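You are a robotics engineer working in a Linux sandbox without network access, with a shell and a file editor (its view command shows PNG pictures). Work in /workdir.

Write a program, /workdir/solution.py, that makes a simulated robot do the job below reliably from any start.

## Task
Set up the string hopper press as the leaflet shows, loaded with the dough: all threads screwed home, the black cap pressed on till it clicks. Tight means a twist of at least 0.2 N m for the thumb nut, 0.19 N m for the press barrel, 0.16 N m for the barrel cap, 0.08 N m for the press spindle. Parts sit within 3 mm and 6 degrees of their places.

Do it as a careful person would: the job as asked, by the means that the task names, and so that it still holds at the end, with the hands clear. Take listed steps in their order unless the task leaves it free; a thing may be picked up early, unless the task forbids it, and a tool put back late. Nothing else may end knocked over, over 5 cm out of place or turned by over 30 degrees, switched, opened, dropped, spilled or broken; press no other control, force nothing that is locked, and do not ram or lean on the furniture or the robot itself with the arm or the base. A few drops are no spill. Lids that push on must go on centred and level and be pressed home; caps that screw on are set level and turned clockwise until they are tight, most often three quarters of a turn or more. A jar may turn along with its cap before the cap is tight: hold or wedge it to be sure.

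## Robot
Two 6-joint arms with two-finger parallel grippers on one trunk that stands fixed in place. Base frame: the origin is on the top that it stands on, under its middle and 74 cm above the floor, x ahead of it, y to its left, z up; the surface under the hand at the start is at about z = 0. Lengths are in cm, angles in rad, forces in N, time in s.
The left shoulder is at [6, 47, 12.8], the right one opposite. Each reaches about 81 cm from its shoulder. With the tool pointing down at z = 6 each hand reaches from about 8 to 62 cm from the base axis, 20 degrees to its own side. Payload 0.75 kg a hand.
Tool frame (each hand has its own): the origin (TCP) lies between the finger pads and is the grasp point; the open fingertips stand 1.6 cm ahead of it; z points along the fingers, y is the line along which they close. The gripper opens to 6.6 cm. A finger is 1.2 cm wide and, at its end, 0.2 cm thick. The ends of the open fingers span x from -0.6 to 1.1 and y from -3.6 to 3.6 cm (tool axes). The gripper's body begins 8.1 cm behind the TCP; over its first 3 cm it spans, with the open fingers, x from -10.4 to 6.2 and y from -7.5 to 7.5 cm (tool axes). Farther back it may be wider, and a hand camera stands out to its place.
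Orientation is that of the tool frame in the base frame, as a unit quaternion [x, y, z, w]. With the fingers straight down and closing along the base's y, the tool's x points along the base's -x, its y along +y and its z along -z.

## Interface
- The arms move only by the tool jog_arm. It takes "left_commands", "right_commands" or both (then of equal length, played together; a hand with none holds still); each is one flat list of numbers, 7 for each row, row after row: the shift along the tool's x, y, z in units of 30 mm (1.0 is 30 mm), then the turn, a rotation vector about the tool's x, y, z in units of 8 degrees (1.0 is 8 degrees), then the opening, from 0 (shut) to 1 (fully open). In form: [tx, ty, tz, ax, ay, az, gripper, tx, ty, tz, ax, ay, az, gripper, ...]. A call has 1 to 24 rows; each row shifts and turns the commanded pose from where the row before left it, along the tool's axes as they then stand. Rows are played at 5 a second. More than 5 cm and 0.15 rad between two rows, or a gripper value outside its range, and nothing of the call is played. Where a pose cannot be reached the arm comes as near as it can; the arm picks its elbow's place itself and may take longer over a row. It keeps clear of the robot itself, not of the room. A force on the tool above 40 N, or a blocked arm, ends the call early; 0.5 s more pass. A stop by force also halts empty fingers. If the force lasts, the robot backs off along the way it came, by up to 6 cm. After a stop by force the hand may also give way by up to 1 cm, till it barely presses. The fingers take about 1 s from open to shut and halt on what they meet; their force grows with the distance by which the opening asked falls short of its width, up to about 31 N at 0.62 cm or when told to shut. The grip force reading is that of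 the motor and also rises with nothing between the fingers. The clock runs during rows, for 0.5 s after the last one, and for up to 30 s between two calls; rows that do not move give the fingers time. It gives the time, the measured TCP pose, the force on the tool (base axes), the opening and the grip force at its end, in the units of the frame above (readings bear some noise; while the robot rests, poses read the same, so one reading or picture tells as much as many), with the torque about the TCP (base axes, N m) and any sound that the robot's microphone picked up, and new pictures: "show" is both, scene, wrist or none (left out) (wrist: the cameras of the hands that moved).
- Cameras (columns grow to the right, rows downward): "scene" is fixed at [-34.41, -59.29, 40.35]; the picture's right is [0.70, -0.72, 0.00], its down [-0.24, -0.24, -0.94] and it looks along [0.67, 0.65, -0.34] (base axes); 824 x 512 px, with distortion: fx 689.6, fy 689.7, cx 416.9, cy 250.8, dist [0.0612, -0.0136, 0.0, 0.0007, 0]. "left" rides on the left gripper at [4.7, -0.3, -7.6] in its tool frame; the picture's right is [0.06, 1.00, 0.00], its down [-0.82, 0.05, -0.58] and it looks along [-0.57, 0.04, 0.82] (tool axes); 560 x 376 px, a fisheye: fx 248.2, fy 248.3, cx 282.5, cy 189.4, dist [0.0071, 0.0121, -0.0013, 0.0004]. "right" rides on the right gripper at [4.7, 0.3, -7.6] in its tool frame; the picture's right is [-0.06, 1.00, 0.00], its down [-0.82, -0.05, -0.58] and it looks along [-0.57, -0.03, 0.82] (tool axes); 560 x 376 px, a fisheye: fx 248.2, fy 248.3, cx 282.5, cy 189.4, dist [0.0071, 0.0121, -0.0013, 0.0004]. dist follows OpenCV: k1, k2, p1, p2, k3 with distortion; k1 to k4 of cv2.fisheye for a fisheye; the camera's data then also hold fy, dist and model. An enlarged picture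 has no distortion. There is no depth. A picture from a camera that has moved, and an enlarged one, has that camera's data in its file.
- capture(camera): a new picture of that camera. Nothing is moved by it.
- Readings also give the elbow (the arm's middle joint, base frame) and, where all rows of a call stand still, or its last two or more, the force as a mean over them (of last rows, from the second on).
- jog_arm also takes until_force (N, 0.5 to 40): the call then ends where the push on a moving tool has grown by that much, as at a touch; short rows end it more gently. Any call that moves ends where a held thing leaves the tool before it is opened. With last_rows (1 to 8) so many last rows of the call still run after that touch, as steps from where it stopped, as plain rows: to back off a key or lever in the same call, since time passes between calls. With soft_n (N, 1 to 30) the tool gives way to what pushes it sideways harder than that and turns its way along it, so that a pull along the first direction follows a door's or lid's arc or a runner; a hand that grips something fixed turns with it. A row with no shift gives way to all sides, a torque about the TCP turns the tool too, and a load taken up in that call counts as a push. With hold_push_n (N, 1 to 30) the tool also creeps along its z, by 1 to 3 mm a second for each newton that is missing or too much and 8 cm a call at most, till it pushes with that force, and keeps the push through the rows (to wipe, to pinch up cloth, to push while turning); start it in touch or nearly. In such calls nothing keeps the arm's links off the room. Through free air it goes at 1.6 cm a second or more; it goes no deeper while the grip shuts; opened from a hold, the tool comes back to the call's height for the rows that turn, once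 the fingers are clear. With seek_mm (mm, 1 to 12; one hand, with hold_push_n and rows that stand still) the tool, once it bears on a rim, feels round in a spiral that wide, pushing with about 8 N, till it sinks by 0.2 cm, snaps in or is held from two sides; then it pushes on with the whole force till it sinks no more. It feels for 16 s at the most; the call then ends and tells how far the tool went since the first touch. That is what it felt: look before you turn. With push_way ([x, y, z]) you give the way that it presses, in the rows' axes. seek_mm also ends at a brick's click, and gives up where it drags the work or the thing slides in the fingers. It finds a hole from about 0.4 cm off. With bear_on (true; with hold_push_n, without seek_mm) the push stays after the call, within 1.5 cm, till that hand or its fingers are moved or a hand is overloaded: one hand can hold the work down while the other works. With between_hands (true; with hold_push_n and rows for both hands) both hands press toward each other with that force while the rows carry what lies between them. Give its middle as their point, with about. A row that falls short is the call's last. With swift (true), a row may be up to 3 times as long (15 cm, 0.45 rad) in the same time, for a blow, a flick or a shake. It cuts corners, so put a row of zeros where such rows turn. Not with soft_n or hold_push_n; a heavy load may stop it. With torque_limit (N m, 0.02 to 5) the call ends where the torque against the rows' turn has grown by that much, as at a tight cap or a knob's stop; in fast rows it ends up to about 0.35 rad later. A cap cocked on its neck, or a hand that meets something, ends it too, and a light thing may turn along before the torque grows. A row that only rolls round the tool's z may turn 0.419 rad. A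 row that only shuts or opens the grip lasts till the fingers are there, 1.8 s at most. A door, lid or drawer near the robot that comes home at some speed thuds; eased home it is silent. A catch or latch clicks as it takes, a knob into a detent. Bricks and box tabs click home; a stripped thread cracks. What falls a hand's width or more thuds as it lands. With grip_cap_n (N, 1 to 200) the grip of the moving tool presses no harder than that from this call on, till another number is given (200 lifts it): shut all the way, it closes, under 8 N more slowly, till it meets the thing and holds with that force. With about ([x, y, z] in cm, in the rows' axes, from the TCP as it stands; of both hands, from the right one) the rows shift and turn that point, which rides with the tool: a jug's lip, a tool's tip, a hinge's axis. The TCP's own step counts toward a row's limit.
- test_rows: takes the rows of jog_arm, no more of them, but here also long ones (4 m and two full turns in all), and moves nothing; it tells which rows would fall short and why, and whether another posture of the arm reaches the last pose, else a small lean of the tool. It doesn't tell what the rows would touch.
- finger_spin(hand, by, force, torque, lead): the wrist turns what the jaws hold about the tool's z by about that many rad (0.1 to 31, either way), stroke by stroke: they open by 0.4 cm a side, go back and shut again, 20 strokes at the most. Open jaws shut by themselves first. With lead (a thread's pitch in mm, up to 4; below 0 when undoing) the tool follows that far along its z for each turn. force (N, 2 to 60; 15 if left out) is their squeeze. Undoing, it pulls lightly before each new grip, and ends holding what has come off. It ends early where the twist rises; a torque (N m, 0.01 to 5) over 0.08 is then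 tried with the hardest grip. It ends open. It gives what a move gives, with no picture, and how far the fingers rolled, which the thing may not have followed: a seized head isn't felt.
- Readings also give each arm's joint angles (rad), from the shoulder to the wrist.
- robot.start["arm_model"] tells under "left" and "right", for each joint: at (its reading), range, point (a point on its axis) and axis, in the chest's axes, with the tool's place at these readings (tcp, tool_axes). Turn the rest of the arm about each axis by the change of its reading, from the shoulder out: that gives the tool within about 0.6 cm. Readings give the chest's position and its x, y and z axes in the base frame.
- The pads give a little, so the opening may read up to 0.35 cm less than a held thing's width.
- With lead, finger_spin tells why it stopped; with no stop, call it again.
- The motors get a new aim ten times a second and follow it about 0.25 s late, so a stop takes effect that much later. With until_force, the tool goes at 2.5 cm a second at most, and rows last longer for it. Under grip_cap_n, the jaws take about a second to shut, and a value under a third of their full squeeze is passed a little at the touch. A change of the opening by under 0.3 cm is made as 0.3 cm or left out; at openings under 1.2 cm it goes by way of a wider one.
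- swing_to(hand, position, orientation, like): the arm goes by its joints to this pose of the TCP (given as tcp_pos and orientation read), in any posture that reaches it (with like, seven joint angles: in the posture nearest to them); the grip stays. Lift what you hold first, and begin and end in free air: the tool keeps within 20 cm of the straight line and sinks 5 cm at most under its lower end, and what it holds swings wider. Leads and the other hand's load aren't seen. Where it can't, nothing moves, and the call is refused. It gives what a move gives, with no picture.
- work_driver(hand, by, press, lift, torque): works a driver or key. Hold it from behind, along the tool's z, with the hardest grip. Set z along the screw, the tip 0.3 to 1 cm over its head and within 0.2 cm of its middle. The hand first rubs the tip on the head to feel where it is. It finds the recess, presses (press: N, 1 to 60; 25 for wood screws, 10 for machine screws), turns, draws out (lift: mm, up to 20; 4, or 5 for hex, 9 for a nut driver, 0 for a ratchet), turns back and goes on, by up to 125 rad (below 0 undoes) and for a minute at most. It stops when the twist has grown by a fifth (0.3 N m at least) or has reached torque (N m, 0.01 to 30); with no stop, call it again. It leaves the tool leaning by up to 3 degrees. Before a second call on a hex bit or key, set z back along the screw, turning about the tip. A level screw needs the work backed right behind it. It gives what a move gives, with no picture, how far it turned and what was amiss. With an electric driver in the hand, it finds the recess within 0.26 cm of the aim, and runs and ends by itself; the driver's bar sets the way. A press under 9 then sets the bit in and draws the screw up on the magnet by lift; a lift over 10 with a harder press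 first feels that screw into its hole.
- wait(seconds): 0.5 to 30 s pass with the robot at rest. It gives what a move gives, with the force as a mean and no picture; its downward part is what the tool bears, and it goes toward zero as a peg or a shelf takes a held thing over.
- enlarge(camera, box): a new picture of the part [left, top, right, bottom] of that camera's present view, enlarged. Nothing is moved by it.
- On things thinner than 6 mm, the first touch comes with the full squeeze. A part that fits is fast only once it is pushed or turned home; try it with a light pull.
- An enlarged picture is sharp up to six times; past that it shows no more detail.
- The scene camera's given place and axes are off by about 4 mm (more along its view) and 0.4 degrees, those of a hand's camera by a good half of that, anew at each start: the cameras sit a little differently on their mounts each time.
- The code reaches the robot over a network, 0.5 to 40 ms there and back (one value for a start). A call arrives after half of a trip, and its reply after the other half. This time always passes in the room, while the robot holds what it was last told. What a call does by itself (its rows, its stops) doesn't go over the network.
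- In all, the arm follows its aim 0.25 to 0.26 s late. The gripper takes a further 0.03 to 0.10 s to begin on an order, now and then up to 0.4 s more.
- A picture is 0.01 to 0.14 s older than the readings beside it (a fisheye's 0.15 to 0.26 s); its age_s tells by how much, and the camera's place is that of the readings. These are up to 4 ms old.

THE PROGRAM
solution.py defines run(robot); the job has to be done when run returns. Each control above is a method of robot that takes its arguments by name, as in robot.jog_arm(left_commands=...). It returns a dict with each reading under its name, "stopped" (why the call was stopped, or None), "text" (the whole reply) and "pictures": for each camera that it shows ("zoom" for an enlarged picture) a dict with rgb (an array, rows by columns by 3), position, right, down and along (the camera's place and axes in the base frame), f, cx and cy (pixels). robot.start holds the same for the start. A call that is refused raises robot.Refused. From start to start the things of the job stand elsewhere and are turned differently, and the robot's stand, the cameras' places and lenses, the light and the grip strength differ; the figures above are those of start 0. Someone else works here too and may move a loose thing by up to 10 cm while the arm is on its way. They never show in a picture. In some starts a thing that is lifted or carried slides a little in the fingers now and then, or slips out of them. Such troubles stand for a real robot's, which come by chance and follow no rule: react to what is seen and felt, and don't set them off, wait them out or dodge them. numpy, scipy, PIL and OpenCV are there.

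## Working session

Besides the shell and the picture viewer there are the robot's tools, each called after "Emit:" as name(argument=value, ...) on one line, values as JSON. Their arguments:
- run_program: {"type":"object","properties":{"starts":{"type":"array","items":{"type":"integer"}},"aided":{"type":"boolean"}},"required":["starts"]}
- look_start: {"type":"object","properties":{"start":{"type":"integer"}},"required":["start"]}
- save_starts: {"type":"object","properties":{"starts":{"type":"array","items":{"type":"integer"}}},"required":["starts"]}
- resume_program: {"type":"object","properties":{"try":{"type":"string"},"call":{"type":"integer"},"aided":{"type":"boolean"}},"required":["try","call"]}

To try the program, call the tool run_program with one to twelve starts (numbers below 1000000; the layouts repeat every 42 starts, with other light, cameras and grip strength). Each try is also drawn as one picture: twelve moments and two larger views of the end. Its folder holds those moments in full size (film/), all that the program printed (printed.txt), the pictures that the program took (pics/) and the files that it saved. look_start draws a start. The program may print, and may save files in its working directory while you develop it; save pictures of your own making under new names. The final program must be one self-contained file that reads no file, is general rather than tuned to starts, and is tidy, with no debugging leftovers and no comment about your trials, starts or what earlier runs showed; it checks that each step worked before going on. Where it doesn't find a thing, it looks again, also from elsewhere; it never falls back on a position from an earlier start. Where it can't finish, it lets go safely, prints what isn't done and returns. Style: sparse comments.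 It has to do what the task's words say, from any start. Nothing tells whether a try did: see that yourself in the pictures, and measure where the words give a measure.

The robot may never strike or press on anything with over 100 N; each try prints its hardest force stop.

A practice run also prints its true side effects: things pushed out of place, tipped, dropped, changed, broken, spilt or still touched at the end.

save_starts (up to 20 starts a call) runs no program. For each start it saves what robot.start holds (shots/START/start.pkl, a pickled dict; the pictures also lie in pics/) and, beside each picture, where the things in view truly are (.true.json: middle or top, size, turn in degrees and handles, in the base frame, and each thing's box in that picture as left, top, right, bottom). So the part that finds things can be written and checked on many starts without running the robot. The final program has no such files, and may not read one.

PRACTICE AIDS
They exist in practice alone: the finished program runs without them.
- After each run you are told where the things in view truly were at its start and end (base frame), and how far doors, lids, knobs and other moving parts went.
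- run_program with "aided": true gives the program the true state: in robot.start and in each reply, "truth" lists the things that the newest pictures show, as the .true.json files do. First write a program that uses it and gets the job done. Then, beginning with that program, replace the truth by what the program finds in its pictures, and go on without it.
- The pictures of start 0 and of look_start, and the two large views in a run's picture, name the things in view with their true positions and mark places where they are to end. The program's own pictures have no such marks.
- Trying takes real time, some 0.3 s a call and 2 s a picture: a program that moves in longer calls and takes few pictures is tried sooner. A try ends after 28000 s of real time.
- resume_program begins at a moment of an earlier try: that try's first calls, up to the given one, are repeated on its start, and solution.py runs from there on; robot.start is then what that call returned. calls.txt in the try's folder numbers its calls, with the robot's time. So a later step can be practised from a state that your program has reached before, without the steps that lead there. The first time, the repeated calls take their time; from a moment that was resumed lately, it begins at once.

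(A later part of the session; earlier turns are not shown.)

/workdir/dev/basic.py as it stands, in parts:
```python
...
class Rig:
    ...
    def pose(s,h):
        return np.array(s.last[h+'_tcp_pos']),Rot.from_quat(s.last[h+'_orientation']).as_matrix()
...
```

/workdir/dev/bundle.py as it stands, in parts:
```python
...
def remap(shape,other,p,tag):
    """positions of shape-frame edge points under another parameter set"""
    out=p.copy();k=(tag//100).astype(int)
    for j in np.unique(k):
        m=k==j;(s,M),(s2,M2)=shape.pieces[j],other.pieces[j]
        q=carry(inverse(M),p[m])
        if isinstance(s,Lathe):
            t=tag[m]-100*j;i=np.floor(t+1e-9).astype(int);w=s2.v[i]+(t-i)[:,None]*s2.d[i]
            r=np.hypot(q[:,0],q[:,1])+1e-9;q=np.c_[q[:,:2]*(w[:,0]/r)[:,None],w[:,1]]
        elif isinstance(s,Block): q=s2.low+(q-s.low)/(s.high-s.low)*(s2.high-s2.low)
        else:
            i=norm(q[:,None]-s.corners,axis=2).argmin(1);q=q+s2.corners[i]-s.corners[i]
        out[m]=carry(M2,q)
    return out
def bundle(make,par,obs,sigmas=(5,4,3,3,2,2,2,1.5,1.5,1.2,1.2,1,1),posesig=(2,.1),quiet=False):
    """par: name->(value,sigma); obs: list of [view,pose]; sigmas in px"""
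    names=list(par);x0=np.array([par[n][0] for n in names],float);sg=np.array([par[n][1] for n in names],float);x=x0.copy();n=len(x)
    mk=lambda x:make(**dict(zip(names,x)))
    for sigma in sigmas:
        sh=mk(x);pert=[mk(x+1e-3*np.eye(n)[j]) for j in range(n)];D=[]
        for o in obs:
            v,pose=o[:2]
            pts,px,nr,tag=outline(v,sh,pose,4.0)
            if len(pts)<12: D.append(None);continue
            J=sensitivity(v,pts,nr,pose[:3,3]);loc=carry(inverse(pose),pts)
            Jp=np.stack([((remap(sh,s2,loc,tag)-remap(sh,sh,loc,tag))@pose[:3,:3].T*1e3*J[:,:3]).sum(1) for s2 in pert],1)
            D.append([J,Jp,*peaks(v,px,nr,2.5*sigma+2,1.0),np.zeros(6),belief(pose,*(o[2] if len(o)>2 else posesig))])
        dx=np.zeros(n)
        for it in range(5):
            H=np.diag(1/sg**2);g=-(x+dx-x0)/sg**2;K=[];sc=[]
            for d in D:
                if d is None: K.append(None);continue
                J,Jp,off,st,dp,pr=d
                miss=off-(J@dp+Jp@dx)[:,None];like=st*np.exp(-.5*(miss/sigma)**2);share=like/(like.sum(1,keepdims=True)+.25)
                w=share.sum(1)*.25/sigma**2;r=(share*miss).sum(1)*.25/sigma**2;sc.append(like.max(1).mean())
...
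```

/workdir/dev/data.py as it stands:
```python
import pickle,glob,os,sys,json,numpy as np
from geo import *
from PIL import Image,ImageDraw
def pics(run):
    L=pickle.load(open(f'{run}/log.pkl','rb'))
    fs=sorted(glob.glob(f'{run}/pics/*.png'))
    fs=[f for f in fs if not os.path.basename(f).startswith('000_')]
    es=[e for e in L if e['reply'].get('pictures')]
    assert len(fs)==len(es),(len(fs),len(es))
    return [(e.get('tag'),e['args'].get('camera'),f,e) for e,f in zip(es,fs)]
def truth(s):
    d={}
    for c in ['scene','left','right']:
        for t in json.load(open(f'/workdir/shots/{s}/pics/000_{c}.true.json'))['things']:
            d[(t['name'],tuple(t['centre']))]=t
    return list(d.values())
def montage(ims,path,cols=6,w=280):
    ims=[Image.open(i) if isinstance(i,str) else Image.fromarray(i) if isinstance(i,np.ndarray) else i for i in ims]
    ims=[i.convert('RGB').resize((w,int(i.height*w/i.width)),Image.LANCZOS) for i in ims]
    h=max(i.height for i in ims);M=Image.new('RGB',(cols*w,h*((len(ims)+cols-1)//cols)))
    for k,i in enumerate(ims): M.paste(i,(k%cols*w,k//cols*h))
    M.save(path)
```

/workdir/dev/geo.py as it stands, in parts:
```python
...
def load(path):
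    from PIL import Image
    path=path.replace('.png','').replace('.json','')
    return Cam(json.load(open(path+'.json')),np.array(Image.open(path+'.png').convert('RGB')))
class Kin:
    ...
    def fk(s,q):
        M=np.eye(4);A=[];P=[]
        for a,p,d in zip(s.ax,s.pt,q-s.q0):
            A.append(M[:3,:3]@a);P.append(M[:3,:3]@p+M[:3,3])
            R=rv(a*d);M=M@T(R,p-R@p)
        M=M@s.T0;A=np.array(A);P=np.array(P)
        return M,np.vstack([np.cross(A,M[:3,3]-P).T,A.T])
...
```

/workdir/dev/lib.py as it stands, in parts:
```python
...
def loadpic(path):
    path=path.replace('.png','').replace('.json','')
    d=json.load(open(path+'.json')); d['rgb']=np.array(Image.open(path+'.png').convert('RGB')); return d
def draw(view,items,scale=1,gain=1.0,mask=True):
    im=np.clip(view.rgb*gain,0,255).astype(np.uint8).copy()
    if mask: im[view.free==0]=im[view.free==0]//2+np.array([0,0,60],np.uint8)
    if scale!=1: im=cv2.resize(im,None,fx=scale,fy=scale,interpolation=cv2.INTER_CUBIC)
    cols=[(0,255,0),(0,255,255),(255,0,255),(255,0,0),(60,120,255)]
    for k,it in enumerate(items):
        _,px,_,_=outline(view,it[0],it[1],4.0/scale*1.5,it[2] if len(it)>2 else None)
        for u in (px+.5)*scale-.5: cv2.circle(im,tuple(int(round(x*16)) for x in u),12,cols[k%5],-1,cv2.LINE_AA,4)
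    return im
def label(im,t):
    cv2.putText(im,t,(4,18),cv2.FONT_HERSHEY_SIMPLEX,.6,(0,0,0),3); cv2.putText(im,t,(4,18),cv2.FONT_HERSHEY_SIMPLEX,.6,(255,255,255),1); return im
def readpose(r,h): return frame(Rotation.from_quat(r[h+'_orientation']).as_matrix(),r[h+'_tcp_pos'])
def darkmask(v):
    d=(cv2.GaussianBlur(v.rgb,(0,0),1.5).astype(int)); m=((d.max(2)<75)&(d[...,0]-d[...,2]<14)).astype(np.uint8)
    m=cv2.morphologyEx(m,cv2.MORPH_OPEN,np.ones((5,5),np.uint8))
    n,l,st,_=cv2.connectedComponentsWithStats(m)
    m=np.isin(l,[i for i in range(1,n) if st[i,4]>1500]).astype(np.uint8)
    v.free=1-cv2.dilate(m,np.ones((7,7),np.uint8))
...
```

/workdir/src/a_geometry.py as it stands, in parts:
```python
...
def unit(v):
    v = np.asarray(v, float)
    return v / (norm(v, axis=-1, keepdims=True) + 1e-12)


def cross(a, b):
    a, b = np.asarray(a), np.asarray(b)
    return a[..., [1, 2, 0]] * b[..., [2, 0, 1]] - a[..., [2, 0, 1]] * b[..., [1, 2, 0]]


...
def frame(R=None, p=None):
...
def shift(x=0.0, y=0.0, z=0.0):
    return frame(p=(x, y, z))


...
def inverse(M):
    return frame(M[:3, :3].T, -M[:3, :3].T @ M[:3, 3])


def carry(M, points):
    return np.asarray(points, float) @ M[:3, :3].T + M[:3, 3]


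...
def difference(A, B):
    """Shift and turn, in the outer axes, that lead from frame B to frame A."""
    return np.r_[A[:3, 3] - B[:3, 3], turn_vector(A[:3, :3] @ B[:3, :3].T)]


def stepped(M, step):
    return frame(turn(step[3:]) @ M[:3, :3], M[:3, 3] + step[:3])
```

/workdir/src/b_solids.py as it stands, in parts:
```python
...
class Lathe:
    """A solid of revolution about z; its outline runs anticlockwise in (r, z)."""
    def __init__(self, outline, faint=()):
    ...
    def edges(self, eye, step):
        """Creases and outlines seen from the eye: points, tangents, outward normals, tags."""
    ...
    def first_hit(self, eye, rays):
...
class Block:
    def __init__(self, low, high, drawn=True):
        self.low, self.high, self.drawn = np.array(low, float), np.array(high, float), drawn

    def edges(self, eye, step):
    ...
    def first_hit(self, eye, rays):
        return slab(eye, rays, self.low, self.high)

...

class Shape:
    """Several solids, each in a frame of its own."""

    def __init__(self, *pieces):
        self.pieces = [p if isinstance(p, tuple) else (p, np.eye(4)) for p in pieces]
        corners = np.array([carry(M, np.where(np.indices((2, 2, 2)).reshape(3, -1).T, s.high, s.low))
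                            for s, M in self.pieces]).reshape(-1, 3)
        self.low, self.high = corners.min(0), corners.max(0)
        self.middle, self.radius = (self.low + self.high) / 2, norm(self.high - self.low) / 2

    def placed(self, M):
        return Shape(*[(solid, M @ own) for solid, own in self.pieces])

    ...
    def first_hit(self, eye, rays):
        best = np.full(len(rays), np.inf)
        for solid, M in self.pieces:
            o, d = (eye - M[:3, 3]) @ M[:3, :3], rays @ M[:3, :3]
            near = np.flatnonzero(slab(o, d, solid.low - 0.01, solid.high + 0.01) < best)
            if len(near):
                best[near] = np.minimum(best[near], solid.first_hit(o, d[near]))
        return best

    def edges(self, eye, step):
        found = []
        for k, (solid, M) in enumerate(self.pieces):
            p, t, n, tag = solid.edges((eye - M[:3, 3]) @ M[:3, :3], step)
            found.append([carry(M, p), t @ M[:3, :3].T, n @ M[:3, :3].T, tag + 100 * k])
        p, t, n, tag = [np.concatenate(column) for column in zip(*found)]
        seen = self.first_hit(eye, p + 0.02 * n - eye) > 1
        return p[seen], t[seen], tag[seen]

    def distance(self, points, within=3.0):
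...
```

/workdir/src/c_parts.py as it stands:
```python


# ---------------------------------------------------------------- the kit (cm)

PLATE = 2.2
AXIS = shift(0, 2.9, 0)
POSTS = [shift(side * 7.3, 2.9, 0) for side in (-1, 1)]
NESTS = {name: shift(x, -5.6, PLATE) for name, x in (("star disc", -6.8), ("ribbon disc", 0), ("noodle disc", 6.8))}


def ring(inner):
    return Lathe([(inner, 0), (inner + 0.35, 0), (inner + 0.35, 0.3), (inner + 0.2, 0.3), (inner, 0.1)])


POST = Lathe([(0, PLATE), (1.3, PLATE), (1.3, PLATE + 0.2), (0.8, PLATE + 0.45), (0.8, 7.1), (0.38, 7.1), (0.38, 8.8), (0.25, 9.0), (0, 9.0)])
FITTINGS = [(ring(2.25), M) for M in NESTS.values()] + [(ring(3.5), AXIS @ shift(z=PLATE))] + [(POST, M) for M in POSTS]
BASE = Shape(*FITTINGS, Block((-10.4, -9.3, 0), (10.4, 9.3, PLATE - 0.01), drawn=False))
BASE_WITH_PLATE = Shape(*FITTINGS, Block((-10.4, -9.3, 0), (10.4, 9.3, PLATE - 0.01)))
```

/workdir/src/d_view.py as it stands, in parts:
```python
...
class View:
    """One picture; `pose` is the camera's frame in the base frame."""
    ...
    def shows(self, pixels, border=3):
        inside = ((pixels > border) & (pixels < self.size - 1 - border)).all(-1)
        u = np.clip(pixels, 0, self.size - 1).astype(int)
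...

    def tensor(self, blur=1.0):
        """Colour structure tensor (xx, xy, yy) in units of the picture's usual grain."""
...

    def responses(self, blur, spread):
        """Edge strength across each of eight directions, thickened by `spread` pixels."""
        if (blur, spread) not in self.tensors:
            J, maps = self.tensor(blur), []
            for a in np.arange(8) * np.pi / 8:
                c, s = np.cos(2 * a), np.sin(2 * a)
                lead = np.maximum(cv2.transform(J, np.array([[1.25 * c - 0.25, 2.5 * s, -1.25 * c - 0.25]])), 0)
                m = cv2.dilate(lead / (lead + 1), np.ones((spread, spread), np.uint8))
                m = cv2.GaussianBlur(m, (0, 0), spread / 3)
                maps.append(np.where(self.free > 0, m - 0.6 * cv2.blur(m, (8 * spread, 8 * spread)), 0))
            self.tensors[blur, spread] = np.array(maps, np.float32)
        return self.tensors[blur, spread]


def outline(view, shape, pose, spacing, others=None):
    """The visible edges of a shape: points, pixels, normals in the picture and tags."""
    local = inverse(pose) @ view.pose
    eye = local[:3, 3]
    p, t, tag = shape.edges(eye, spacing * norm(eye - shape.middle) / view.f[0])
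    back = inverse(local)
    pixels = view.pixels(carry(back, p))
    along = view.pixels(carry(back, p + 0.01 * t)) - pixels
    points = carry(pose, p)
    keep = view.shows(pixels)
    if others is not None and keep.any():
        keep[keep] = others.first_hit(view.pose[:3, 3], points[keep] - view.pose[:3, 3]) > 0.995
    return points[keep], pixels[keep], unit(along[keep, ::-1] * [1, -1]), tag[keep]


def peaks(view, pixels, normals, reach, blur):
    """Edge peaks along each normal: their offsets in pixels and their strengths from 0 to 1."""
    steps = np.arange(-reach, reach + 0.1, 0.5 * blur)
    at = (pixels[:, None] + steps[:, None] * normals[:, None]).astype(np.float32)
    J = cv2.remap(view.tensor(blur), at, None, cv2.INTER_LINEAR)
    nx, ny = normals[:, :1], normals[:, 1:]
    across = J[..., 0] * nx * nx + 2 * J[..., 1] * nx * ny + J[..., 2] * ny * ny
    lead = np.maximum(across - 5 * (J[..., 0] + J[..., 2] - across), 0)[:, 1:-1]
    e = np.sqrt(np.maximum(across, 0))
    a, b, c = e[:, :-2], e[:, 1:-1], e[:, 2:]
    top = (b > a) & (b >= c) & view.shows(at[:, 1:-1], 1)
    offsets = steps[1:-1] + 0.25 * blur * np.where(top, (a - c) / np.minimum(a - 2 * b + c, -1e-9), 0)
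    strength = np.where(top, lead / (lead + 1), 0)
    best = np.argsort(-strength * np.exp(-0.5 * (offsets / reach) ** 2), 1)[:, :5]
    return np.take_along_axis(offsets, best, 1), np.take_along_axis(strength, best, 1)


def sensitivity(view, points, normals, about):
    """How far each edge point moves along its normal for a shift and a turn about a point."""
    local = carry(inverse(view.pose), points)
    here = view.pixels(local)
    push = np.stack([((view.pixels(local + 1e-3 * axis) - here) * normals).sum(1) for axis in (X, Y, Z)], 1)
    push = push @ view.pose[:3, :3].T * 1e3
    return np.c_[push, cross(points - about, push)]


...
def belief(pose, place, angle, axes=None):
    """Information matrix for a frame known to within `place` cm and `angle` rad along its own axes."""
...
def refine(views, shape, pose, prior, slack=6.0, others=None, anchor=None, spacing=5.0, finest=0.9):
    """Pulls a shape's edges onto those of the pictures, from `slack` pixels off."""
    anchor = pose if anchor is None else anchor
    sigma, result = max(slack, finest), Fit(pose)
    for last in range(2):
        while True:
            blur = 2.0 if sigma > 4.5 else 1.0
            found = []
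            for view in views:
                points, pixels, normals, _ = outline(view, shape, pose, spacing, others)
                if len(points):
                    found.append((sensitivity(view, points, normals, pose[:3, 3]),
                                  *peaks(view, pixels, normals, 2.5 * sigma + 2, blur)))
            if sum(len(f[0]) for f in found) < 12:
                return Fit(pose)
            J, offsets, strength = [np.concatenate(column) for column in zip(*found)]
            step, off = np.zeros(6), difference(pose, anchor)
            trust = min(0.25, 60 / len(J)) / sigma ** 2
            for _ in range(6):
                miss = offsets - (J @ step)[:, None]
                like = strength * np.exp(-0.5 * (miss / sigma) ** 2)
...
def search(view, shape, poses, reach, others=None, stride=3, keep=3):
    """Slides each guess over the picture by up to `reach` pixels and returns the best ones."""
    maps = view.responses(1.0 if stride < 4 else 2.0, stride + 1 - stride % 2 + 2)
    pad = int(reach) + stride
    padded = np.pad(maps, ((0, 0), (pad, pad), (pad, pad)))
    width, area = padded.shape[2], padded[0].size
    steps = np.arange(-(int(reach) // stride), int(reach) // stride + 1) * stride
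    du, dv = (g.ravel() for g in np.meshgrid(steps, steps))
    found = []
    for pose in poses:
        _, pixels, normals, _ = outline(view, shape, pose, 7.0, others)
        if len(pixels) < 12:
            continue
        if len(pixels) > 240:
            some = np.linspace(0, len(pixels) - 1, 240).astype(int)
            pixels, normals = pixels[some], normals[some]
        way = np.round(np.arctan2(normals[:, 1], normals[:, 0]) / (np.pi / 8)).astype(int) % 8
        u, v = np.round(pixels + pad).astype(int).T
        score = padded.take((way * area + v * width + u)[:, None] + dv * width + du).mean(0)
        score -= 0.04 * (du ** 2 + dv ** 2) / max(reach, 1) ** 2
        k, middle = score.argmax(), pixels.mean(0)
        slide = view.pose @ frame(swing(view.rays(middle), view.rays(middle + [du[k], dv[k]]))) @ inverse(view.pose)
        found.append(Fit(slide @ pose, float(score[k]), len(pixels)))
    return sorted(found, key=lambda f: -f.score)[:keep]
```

View /tmp/a.png

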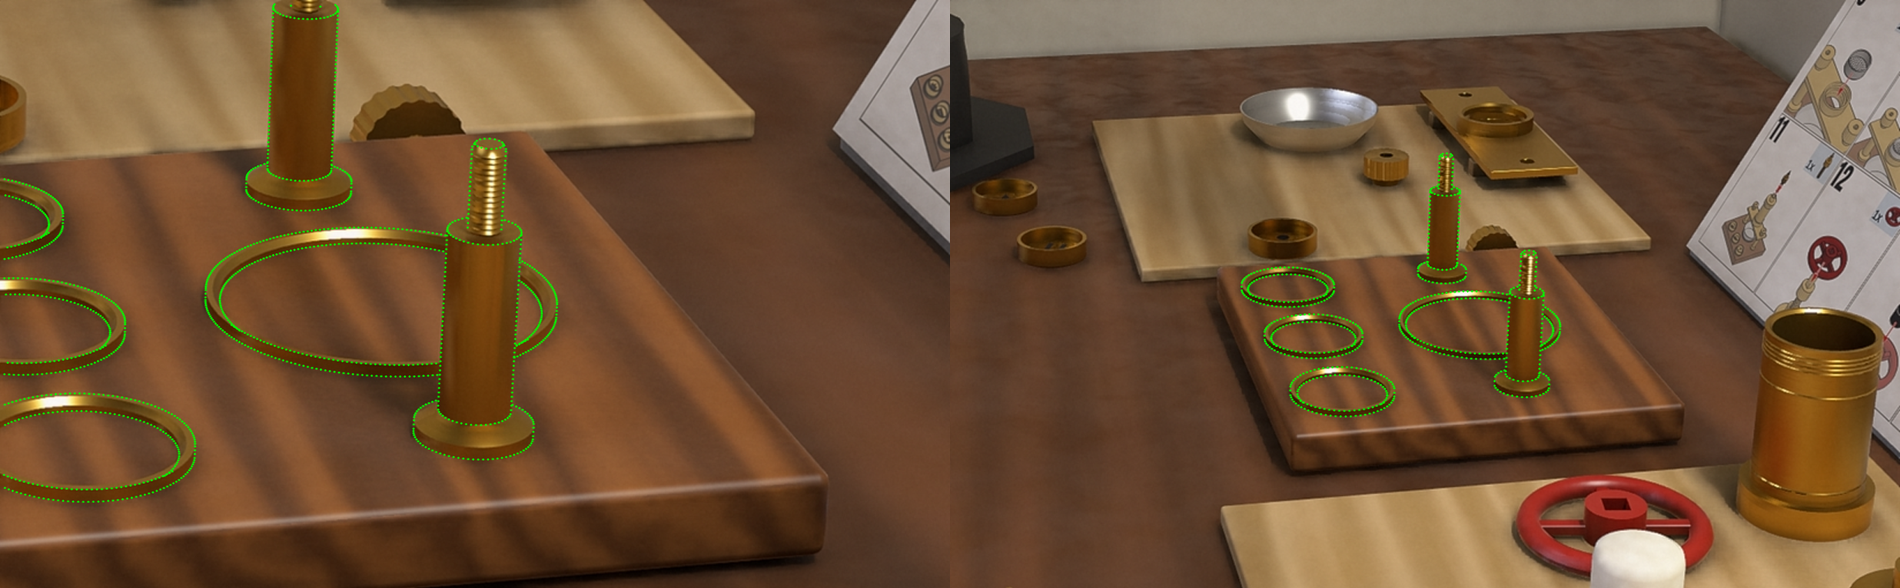

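```bash
cd /workdir; python - <<'EOF'
import re
t=open('src/c_parts.py').read()
t=t[:t.index('PLATE = ')]+'''PLATE, POST_TOP, STUD_TOP, POST_SPAN = 2.2, 7.0, 9.0, 7.2
AXIS = shift(0, 2.9, 0)
POSTS = [AXIS @ shift(side * POST_SPAN) for side in (-1, 1)]
NESTS = {name: shift(x, -5.7, PLATE) for name, x in (("star disc", -6.6), ("ribbon disc", 0), ("noodle disc", 6.6))}


def ring(r):
    return Lathe([(r, 0), (r + 0.335, 0), (r + 0.335, 0.275), (r + 0.29, 0.275), (r, 0.03)], faint=range(5))


POST = Lathe([(0, PLATE), (1.29, PLATE), (1.29, 2.5), (0.79, 2.78), (0.79, POST_TOP), (0.36, POST_TOP),
              (0.36, 8.9), (0.3, STUD_TOP), (0, STUD_TOP)], faint=(2, 5, 6))
FITTINGS = ([(ring(2.115), M) for M in NESTS.values()] + [(ring(3.718), AXIS @ shift(z=PLATE))]
            + [(POST, M) for M in POSTS])
BASE = Shape(*FITTINGS, Block((-10.5, -9.4, 0), (10.5, 9.4, PLATE - 0.01), drawn=False))
'''
open('src/c_parts.py','w').write(t)
EOF
cat > /tmp/t.py <<'EOF'
import sys; sys.path.insert(0,'dev')
from lib import *
from geo import Kin
from scipy.optimize import least_squares
out=pickle.load(open('/tmp/pnp3.pkl','rb'))
for o in out:
    v=View(loadpic(o['f']));darkmask(v)
    p=o['fit'];e=v.pose[:3,3];p=frame(p[:3,:3],e+(p[:3,3]-e)*7.2/7.3)
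    b=refine([v],BASE,p,belief(p,3,.1),3);o['fit']=b.pose;o['info']=b.information;o['score']=b.score
pickle.dump(out,open('/tmp/pnp4.pkl','wb'))
print([round(o['score'],2) for o in out])
st=pickle.load(open('shots/0/start.pkl','rb'));print(st['arm_model']['left'])
for s in (0,8,19):
  st=pickle.load(open(f'shots/{s}/start.pkl','rb'))
  for h in('left','right'):
    O=[o for o in out if o['s']==s and o['h']==h]
    if len(O)<8: continue
    K=Kin(st['arm_model'][h],np.array([0,0,12.8]))
    for o in O:
        o['q']=np.array(o['last'][h+'_joint angles'])[[0,1,3,4,5,6]];o['M']=readpose(o['last'],h);o['J']=K.fk(o['q'])[1]
        o['rel']=inverse(o['fit'])@o['cam']
    def res(x,raw=False):
        r=[]
        for o in O:
            M=stepped(o['M'],o['J']@x[:6]);C=M@stepped(inverse(o['M'])@o['cam'],x[6:12])
            B=stepped(o['B'],np.r_[x[12:15],0,0,x[15]])
            r.append(difference(B@o['rel'],C))
        r=np.array(r)
        if raw: return r
        return np.r_[(r/[.05,.05,.05,.003,.003,.003]).ravel(),x[:6]/.05,x[6:9]/.4,x[9:12]/.005,x[12:15]/.05,x[15]/.008]
    x=least_squares(res,np.zeros(16)).x
    print(s,h,'dq',(x[:6]*1e3).round(0),'mount',x[6:9].round(2),(x[9:12]/DEG).round(1),'base',x[12:15].round(2))
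    for o,r in zip(O,res(x,True)): print('   ',o['q'].round(2),r[:3].round(2),(r[3:]/DEG).round(2),' dq',(np.linalg.solve(o['J'],np.r_[r[:3]+cross(r[3:],o['M'][:3,3]-o['cam'][:3,3]),r[3:]])*1e3).round(0))
EOF
python /tmp/t.py
```

```text
[0.63, 0.68, 0.7, 0.71, 0.68, 0.51, 0.51, 0.6, 0.67, 0.53, 0.54, 0.6, 0.62, 0.72, 0.52, 0.68, 0.59, 0.74, 0.72, 0.71, 0.58, 0.55, 0.64, 0.71, 0.64, 0.57, 0.66, 0.61, 0.72, 0.66, 0.61, 0.73, 0.75, 0.59, 0.62, 0.56, 0.6, 0.63, 0.61, 0.56, 0.6, 0.59, 0.64, 0.71, 0.72, 0.57, 0.58, 0.68, 0.67, 0.6, 0.56]
{'at': [1.07233, 0.48276, 0.0, 0.7395, 0.00035, 1.93382, 1.07181], 'range': [[-3.05433, 3.05433], [-1.81514, 1.22173], [0.0, 0.0], [0.03491, 3.10669], [-3.05433, 3.05433], [-1.8326, 2.19911], [-3.05433, 3.05433]], 'point': [[6.0, 47.0, -4.8], [6.0, 47.0, 0.0], [6.0, 47.0, 0.0], [15.18, 30.14, 23.81], [24.17, 13.63, 30.64], [28.66, 5.37, 34.06], [28.59, 5.51, 23.59]], 'axis': [[0.0, 0.0, -1.0], [0.8783, 0.4782, 0.0], [0.0, 0.0, 0.0], [0.8783, 0.4782, 0.0], [-0.4494, 0.8254, -0.3416], [0.8783, 0.4781, -0.0003], [0.0071, -0.0125, 0.9999]], 'slides': [False, False, False, False, False, False, False], 'tcp': [28.53, 5.62, 14.09], 'tool_axes': [[-1.0, -0.0004, 0.0063], [-0.0003, 0.9999, 0.0125], [-0.0063, 0.0125, -0.9999]]}
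0 left dq [ 14. -12.  27.  -9. -67. -36.] mount [-0.08  0.06  0.08] [ 0.2 -0.8  0. ] base [ 0.05 -0.03  0.12]
    [1.09 0.34 1.42 0.   1.4  0.31] [0.49 0.22 0.04] [0.45 0.75 0.71]  dq [-15.   6.  -8.   8.  15.  -4.]
    [ 1.09  0.34  1.42 -0.    1.4   1.08] [ 0.12  0.03 -0.14] [ 0.07  0.4  -1.63]  dq [ -3.   8.  -6.   5.   3. -32.]
    [ 1.09  0.34  1.41 -0.    1.4  -0.64] [ 0.2  -0.26 -0.1 ] [0.59 0.78 0.58]  dq [ -4.  19. -25.   8.  21.   4.]
    [ 1.09  0.35  1.41 -0.    1.4  -1.52] [-0.03 -0.1  -0.14] [0.32 0.01 1.22]  dq [ 2.  9. -9. -2.  5. 24.]
    [1.09 0.35 1.41 0.   1.4  2.14] [ 0.27  0.03 -0.02] [-0.31  0.8  -0.8 ]  dq [-10.   6.  -7.  15.   3. -27.]
    [1.15 0.16 1.51 0.   1.5  0.38] [-0.73  0.05 -0.02] [-0.68 -1.45  1.12]  dq [ 19. -22.  26. -17. -25.  41.]
    [ 1.23  0.02  1.97 -0.19  0.89  0.54] [0.17 0.29 0.06] [-1.26 -0.23 -0.2 ]  dq [ -9. -16.  18.   5. -25. -11.]
    [1.14 0.24 1.63 0.09 1.53 0.34] [ 0.25 -0.57  0.12] [0.43 0.03 0.44]  dq [ -0.  21. -32.  -1.  18.   9.]
    [ 1.16  0.24  1.69 -0.21  0.85  0.49] [ 0.08 -0.08 -0.11] [ 0.96  0.56 -0.1 ]  dq [ -2.  12. -14.   8.  20. -11.]
    [ 1.19  0.1   1.47 -0.    1.62  0.5 ] [-0.98  0.15 -0.1 ] [-0.93 -1.89  0.4 ]  dq [ 29. -29.  35. -23. -33.  36.]
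    [ 1.28  0.25  1.61 -0.    1.29  1.28] [0.11 0.27 0.29] [ 0.02  0.19 -2.01]  dq [ -4.  -4.  -3.   3.   9. -40.]
8 left dq [-20. -11.   9.  22.   3. -31.] mount [ 0.28  0.03 -0.3 ] [ 0.3 -0.6 -0.1] base [-0.12  0.16  0.15]
    [1.02 0.43 1.28 0.   1.44 0.25] [ 0.28 -0.08  0.1 ] [0.74 0.73 0.47]  dq [ -6.  15. -25.   4.  27.   2.]
    [1.03 0.44 1.27 0.   1.45 1.02] [0.04 0.12 0.17] [-0.35  0.17 -1.1 ]  dq [ -3.  -2.  -1.   5.   0. -22.]
    [ 1.03  0.44  1.26 -0.    1.45 -0.72] [ 0.08 -0.32 -0.05] [0.76 0.29 0.41]  dq [  2.  20. -28.  -2.  22.  10.]
    [ 1.03  0.44  1.26  0.    1.45 -1.59] [-0.07 -0.06 -0.08] [ 0.18 -0.1   0.78]  dq [ 3.  4. -4. -3.  1. 17.]
    [1.03 0.44 1.26 0.   1.45 2.07] [ 0.19 -0.04 -0.01] [-0.03  0.66 -0.33]  dq [ -6.   8. -12.  10.   9. -13.]
    [1.08 0.24 1.4  0.   1.54 0.3 ] [-0.56  0.98 -0.04] [-2.42 -1.24  0.18]  dq [  0. -60.  80.   1. -67.   3.]
    [ 1.13  0.08  1.88 -0.15  0.89  0.43] [ 0.1   0.43 -0.26] [-1.93 -0.37 -0.44]  dq [-11. -21.  36.  11. -51. -16.]
    [1.07 0.32 1.51 0.07 1.57 0.28] [ 0.3  -0.67  0.54] [1.24 0.72 0.41]  dq [ -0.  29. -56.   3.  52.  10.]
    [ 1.09  0.32  1.58 -0.16  0.87  0.38] [-0.04 -0.24  0.01] [1.26 0.31 0.25]  dq [  5.  15. -24.  -7.  32.   7.]
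    [ 1.11  0.18  1.37 -0.    1.64  0.41] [-0.3  -0.12 -0.59] [ 0.11 -1.1  -0.17]  dq [ 14.  -4.  23. -18. -26.  10.]
    [1.2  0.31 1.51 0.   1.33 1.2 ] [ 0.1  -0.14  0.05] [ 0.44 -0.12 -0.65]  dq [  1.   9. -16.  -5.  13.  -9.]
19 left dq [ -3.  -2.  16.  35. -32.   2.] mount [-0.34  0.16 -0.05] [ 0.3 -0.2 -0.1] base [-0.08  0.15 -0.04]
    [1.15 0.71 0.81 0.   1.64 0.37] [ 0.06 -0.2   0.09] [1.15 0.26 0.26]  dq [  1.  25. -46.  -4.  41.   5.]
    [1.16 0.72 0.8  0.   1.64 1.15] [ 0.06 -0.14 -0.03] [ 0.68  0.37 -0.67]  dq [  0.  21. -37.   1.  29. -12.]
    [ 1.16  0.72  0.8   0.    1.65 -0.58] [ 0.02 -0.1   0.02] [0.62 0.16 0.3 ]  dq [  0.  14. -24.  -2.  21.   6.]
    [ 1.16  0.72  0.8   0.    1.65 -1.46] [ 0.03  0.11 -0.09] [-0.13  0.11  0.74]  dq [-2. -3.  8.  3. -6. 11.]
    [1.16 0.72 0.81 0.   1.64 2.2 ] [ 0.09 -0.07 -0.06] [-0.07  0.39 -0.19]  dq [ -3.   7. -11.   7.   5.  -6.]
    [1.22 0.49 1.03 0.   1.66 0.44] [ 0.14 -0.24  0.1 ] [0.46 0.63 0.32]  dq [ -3.  18. -30.   8.  24.   3.]
    [ 1.28  0.3   1.59 -0.19  1.    0.58] [-0.13  0.07 -0.3 ] [-1.3  -1.31  0.19]  dq [  7. -12.  28. -26. -41.  28.]
    [1.2  0.55 1.15 0.1  1.7  0.42] [-0.15  0.01 -0.04] [-0.73 -0.09  0.14]  dq [  2.  -8.  13.   4. -17.   2.]
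    [ 1.22  0.55  1.24 -0.2   1.02  0.51] [ 0.18 -0.03  0.17] [0.79 0.19 0.45]  dq [ -3.   9. -21.  -0.  27.  -0.]
    [ 1.25  0.45  0.98 -0.    1.76  0.55] [ 0.19  0.17 -0.08] [-0.37  0.61 -0.45]  dq [ -7.  -6.  12.  11. -10. -14.]
    [1.31 0.57 1.11 0.   1.48 1.31] [-0.41  0.28  0.27] [-0.96 -1.34 -0.73]  dq [ 11. -26.  32. -19. -28.   0.]
19 right dq [-57. -19.  21. 115.  14. -25.] mount [-0.04  0.15 -0.46] [-0.1 -0.1 -0.2] base [ 0.07  0.16 -0.08]
    [1.12 0.51 1.15 0.   1.5  0.34] [ 0.08 -0.56 -0.08] [ 0.08 -0.14 -0.56]  dq [ -7. -20.  36.  -2. -18.   3.]
    [1.12 0.51 1.15 0.   1.5  1.11] [-0.19 -0.26 -0.19] [ 0.75 -0.28  1.67]  dq [  2. -14.  29.   1. -29. -27.]
    [ 1.12  0.51  1.15  0.    1.5  -0.62] [-0.21 -0.06 -0.11] [-0.18 -0.07 -1.07]  dq [ 2. -2.  8. -2. -4. 21.]
    [ 1.12  0.51  1.15  0.    1.5  -1.5 ] [-0.14 -0.2  -0.11] [-0.18 -0.21 -1.55]  dq [ 2. -4. 10. -4. -5. 29.]
    [1.12 0.52 1.15 0.   1.5  2.16] [0.06 0.37 0.01] [-0.72  0.31  0.85]  dq [  2.  23. -40.  -1.  31. -13.]
    [1.18 0.32 1.29 0.   1.57 0.4 ] [0.08 0.27 0.01] [-0.3   0.28 -1.11]  dq [ -2.  12. -17.   3.  12.  17.]
    [ 1.25  0.16  1.79 -0.19  0.93  0.55] [0.13 0.39 0.22] [-0.59  0.66  0.1 ]  dq [ -3.  15. -29.  14.  25. -14.]
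    [1.16 0.39 1.41 0.09 1.6  0.37] [-0.08 -0.17 -0.19] [ 0.75 -1.03  0.12]  dq [  3. -13.  21. -11. -28.   1.]
    [ 1.19  0.39  1.48 -0.2   0.92  0.5 ] [-0.17 -0.02  0.16] [-0.6   0.97  0.03]  dq [ -0.   3. -10.  18.  22. -11.]
    [ 1.22  0.26  1.25 -0.    1.67  0.52] [ 0.51  0.23 -0.27] [ 0.41 -0.05  0.09]  dq [ -9.  11.  -8.   1. -10. -11.]
    [1.29 0.4  1.38 0.   1.37 1.28] [-0.13 -0.15  0.63] [ 0.24 -0.12  1.6 ]  dq [  3.  -8.  -8.  -1.  12. -25.]
```

```bash
cd /workdir; cat > /tmp/t.py <<'EOF'
import sys; sys.path.insert(0,'dev')
from lib import *
ims=[]
for s in range(20):
  for h in ('left','right'):
    if (s+(h=='left'))%2: continue
    ims.append(label(loadpic(f'shots/{s}/pics/000_{h}.png')['rgb'][:250].copy(),f'{s}{h[0]}'))
montage(ims,'/tmp/a.png',cols=4,w=470)
EOF
python /tmp/t.py
```

```text
(no output)
```

View /tmp/a.png

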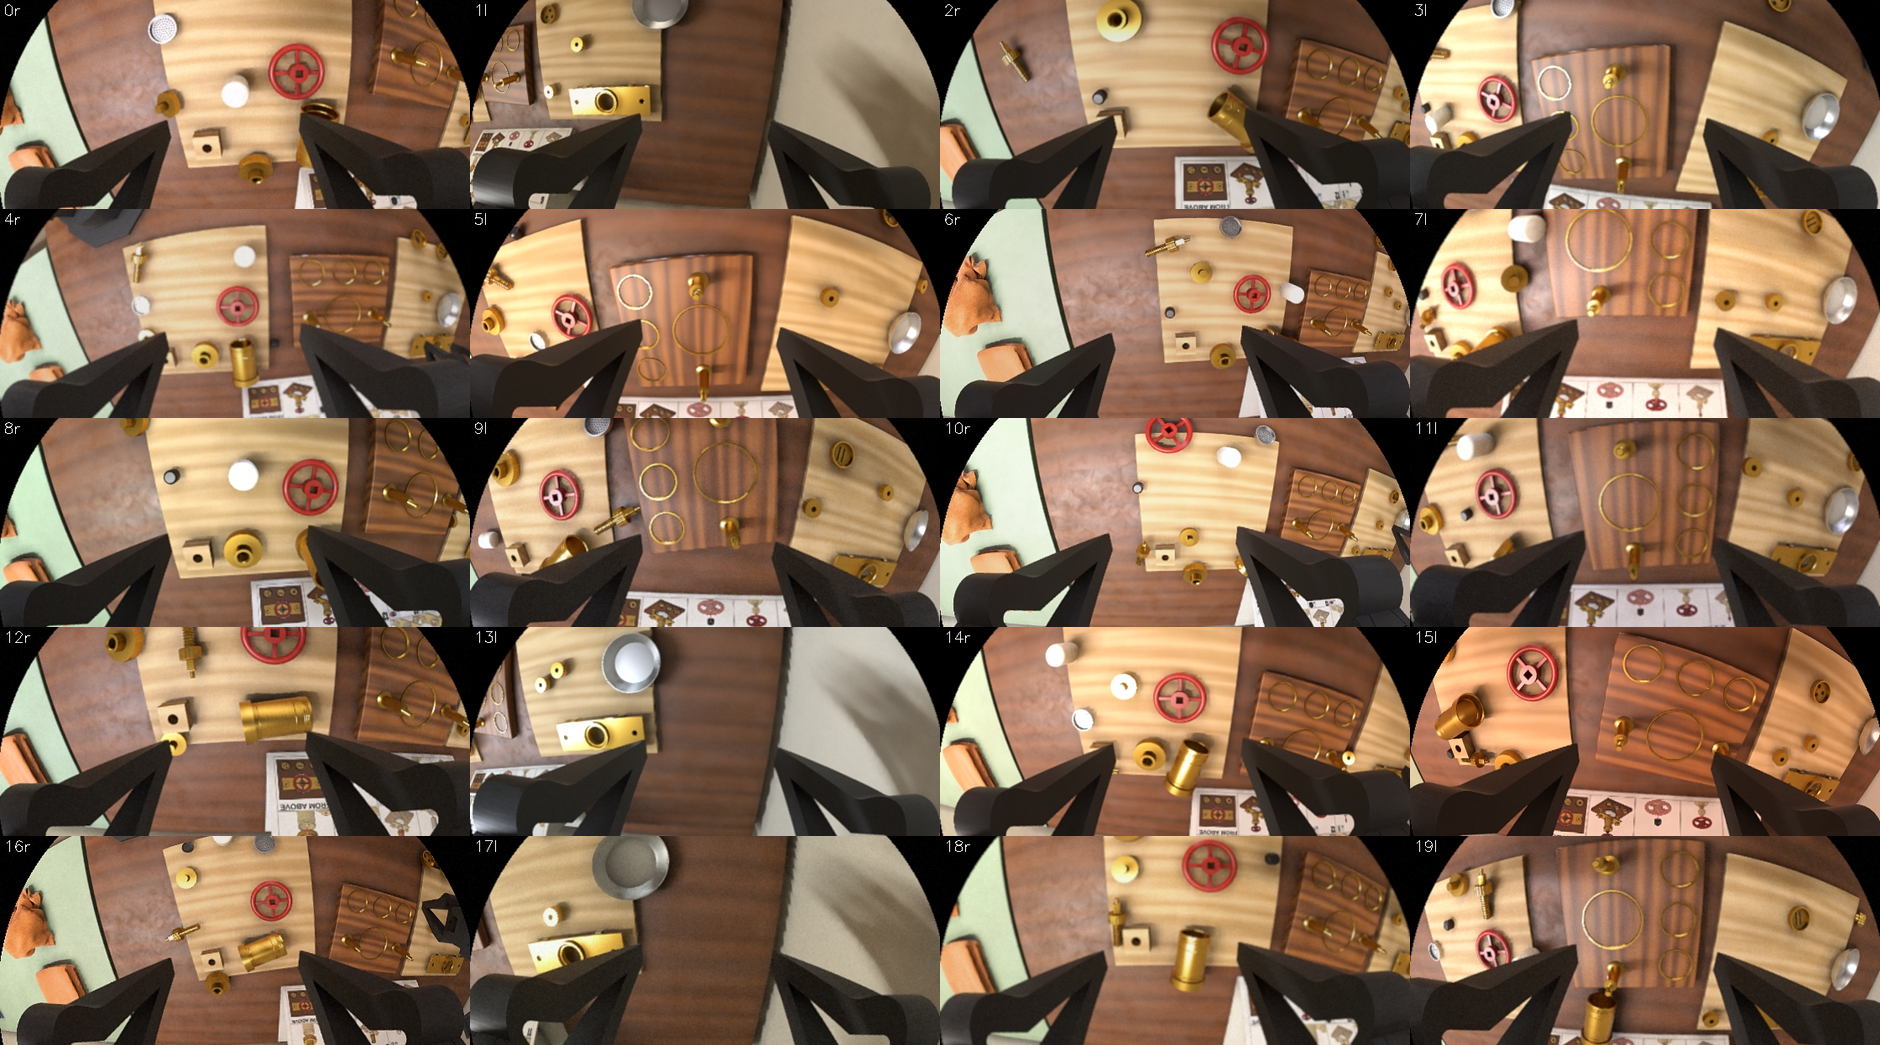

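```bash
cd /workdir; python - <<'EOF'
t=open('src/b_solids.py').read()
t=t.replace('''    def __init__(self, *pieces):
        self.pieces = [p if isinstance(p, tuple) else (p, np.eye(4)) for p in pieces]
''','''    def __init__(self, *pieces, colour=None):
        self.pieces = [(p, np.eye(4), colour) if not isinstance(p, tuple) else (*p, colour)[:3] for p in pieces]
''')
t=t.replace("for s, M in self.pieces]).reshape(-1, 3)","for s, M, _ in self.pieces]).reshape(-1, 3)")
t=t.replace("Shape(*[(solid, M @ own) for solid, own in self.pieces])","Shape(*[(solid, M @ own, colour) for solid, own, colour in self.pieces])")
t=t.replace("for solid, M in self.pieces:","for solid, M, _ in self.pieces:")
t=t.replace('''        for k, (solid, M) in enumerate(self.pieces):
            p, t, n, tag = solid.edges((eye - M[:3, 3]) @ M[:3, :3], step)
            found.append([carry(M, p), t @ M[:3, :3].T, n @ M[:3, :3].T, tag + 100 * k])
        p, t, n, tag = [np.concatenate(column) for column in zip(*found)]
        seen = self.first_hit(eye, p + 0.02 * n - eye) > 1
        return p[seen], t[seen], tag[seen]
''','''        for k, (solid, M, colour) in enumerate(self.pieces):
            p, t, n, tag = solid.edges((eye - M[:3, 3]) @ M[:3, :3], step)
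            found.append([carry(M, p), t @ M[:3, :3].T, n @ M[:3, :3].T, tag + 100 * k,
                          np.full(len(p), COLOURS.index(colour))])
        p, t, n, tag, colour = [np.concatenate(column) for column in zip(*found)]
        behind = self.first_hit(eye, p + 0.02 * n - eye)
        t *= np.where((cross(p - eye, t) * n).sum(1) > 0, 1, -1)[:, None]
        seen = behind > 1
        return p[seen], t[seen], np.where(np.isinf(behind), colour, 0)[seen], tag[seen]
''')
t=t.replace('''class Shape:''','''COLOURS = [None, "brass", "steel", "white", "red", "black"]


class Shape:''')
open('src/b_solids.py','w').write(t)
t=open('src/d_view.py').read()
a=t.index('def outline(');b=t.index('def sensitivity(')
t=t[:a]+'''def outline(view, shape, pose, spacing, others=None):
    """Visible edges of a shape: points, pixels, outward normals, and the colour inside its contour."""
    local = inverse(pose) @ view.pose
    eye = local[:3, 3]
    p, t, colour, tag = shape.edges(eye, spacing * norm(eye - shape.middle) / view.f[0])
    back = inverse(local)
    pixels = view.pixels(carry(back, p))
    along = view.pixels(carry(back, p + 0.01 * t)) - pixels
    points = carry(pose, p)
    keep = view.shows(pixels)
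    if others is not None and keep.any():
        behind = others.first_hit(view.pose[:3, 3], points - view.pose[:3, 3])
        keep &= behind > 0.995
        colour = np.where(np.isinf(behind), colour, 0)
    return points[keep], pixels[keep], unit(along[keep, ::-1] * [-1, 1]), colour[keep], tag[keep]


def peaks(view, pixels, normals, colour, reach, blur):
    """Edge peaks along each normal: their offsets in pixels and their strengths from 0 to 1."""
    steps = np.arange(-reach, reach + 0.1, 0.5 * blur)
    at = (pixels[:, None] + steps[:, None] * normals[:, None]).astype(np.float32)
    J = cv2.remap(view.tensor(blur), at, None, cv2.INTER_LINEAR)
    nx, ny = normals[:, :1], normals[:, 1:]
    across = J[..., 0] * nx * nx + 2 * J[..., 1] * nx * ny + J[..., 2] * ny * ny
    lead = np.maximum(across - 5 * (J[..., 0] + J[..., 2] - across), 0)[:, 1:-1]
    e = np.sqrt(np.maximum(across, 0))
    a, b, c = e[:, :-2], e[:, 1:-1], e[:, 2:]
    top = (b > a) & (b >= c) & view.shows(at[:, 1:-1], 1)
    offsets = steps[1:-1] + 0.25 * blur * np.where(top, (a - c) / np.minimum(a - 2 * b + c, -1e-9), 0)
    strength = np.where(top, lead / (lead + 1), 0)
    for k in set(colour) - {0}:
        tint = cv2.remap(view.tint(COLOURS[k], blur), at[colour == k], None, cv2.INTER_LINEAR)
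        strength[colour == k] *= np.clip(0.3 + 12 * (tint[:, :-2] - tint[:, 2:]), 0.05, 1)
    best = np.argsort(-strength * np.exp(-0.5 * (offsets / reach) ** 2), 1)[:, :5]
    return np.take_along_axis(offsets, best, 1), np.take_along_axis(strength, best, 1)


'''+t[b:]
t=t.replace("points, pixels, normals, _ = outline(view, shape, pose, spacing, others)","points, pixels, normals, colour, _ = outline(view, shape, pose, spacing, others)")
t=t.replace("*peaks(view, pixels, normals, 2.5","*peaks(view, pixels, normals, colour, 2.5")
t=t.replace("_, pixels, normals, _ = outline(","_, pixels, normals, colour, _ = outline(")
t=t.replace('''    def responses(self''','''    def tint(self, colour, blur):
        if (colour, blur) not in self.tensors:
            r, g, b = cv2.split(cv2.GaussianBlur(np.log(self.rgb.astype(np.float32) + 14), (0, 0), blur))
            self.tensors[colour, blur] = g - b + 1.5 * np.maximum(g - 5.2, 0)
        return self.tensors[colour, blur]

    def responses(self''')
open('src/d_view.py','w').write(t)
t=open('src/c_parts.py').read()
t=t.replace("BASE = Shape(*FITTINGS, Block((-10.5, -9.4, 0), (10.5, 9.4, PLATE - 0.01), drawn=False))",'BASE = Shape(*FITTINGS, colour="brass")')
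open('src/c_parts.py','w').write(t)
t=open('dev/lib.py').read().replace("_,px,_,_=outline","_,px,nr,co,_=outline");open('dev/lib.py','w').write(t)
t=open('dev/bundle.py').read().replace("pts,px,nr,tag=outline","pts,px,nr,co,tag=outline").replace("peaks(v,px,nr,","peaks(v,px,nr,co,").replace("(s,M),(s2,M2)=","(s,M,_),(s2,M2,_)=");open('dev/bundle.py','w').write(t)
EOF
cat > /tmp/t.py <<'EOF'
import sys; sys.path.insert(0,'dev')
from lib import *
out=pickle.load(open('/tmp/pnp4.pkl','rb'))
rng=np.random.default_rng(0)
for o in out:
    v=View(loadpic(o['f']));darkmask(v);p=o['fit']
    fs=[]
    for k in range(6):
        q=stepped(p,np.r_[rng.normal(size=3)*.15,rng.normal(size=3)*.03]*(k>0))
        q=search(v,BASE,[q],12,stride=2)[0].pose
        fs.append(refine([v],BASE,q,belief(p,3,.2),5))
    b=max(fs,key=lambda f:f.score)
    print('%.2f'%b.score,[round(norm(difference(f.pose,b.pose)[3:])/DEG,1) for f in fs],round(norm(difference(p,b.pose)[3:])/DEG,1),(np.sqrt(np.diag(np.linalg.inv(b.information)))[3:]/DEG).round(2)) if o['s']==8 else 0
    o['fit']=b.pose;o['score']=b.score;o['info']=b.information
pickle.dump(out,open('/tmp/pnp5.pkl','wb'))
ims=[]
for i in (20,21):
    v=View(loadpic(out[i]['f']));darkmask(v);ims.append(draw(v,[(BASE,out[i]['fit'])],4,mask=False)[500:1700,400:1800])
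montage(ims,'/tmp/a.png',cols=2,w=900)
EOF
python /tmp/t.py
```

```text
0.65 [np.float64(0.0), np.float64(0.0), np.float64(0.0), np.float64(0.0), np.float64(0.0), np.float64(0.0)] 0.3 [0.39 0.42 0.16]
0.69 [np.float64(0.0), np.float64(0.0), np.float64(0.0), np.float64(0.0), np.float64(0.0), np.float64(0.0)] 1.1 [0.5  0.46 0.15]
0.71 [np.float64(0.0), np.float64(0.0), np.float64(0.0), np.float64(0.0), np.float64(0.0), np.float64(0.0)] 0.3 [0.28 0.32 0.13]
0.68 [np.float64(0.0), np.float64(0.0), np.float64(0.0), np.float64(0.0), np.float64(0.0), np.float64(0.0)] 0.3 [0.36 0.21 0.1 ]
0.70 [np.float64(0.0), np.float64(0.0), np.float64(0.0), np.float64(0.0), np.float64(0.0), np.float64(0.0)] 0.1 [0.33 0.43 0.14]
0.50 [np.float64(0.1), np.float64(0.0), np.float64(0.1), np.float64(0.0), np.float64(0.0), np.float64(0.1)] 3.7 [0.88 0.74 0.28]
0.57 [np.float64(0.0), np.float64(0.0), np.float64(0.0), np.float64(0.0), np.float64(0.0), np.float64(0.0)] 3.3 [0.46 0.39 0.22]
0.51 [np.float64(0.0), np.float64(0.0), np.float64(0.0), np.float64(0.0), np.float64(0.0), np.float64(0.0)] 0.8 [0.6  0.47 0.24]
0.70 [np.float64(0.0), np.float64(0.0), np.float64(0.0), np.float64(0.0), np.float64(0.0), np.float64(0.0)] 0.2 [0.24 0.28 0.1 ]
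0.44 [np.float64(0.1), np.float64(0.0), np.float64(0.1), np.float64(0.1), np.float64(0.0), np.float64(0.1)] 2.2 [1.05 0.89 0.37]
0.60 [np.float64(0.0), np.float64(0.0), np.float64(0.0), np.float64(0.0), np.float64(0.0), np.float64(0.0)] 0.6 [0.46 0.52 0.28]
0.64 [np.float64(0.0), np.float64(0.0), np.float64(0.0), np.float64(0.0), np.float64(0.0), np.float64(0.0)] 0.1 [0.45 0.39 0.19]
0.63 [np.float64(0.0), np.float64(0.0), np.float64(0.0), np.float64(0.0), np.float64(0.0), np.float64(0.0)] 1.0 [0.51 0.41 0.21]
0.71 [np.float64(0.0), np.float64(0.0), np.float64(0.0), np.float64(0.0), np.float64(0.0), np.float64(0.0)] 0.2 [0.26 0.25 0.09]
```

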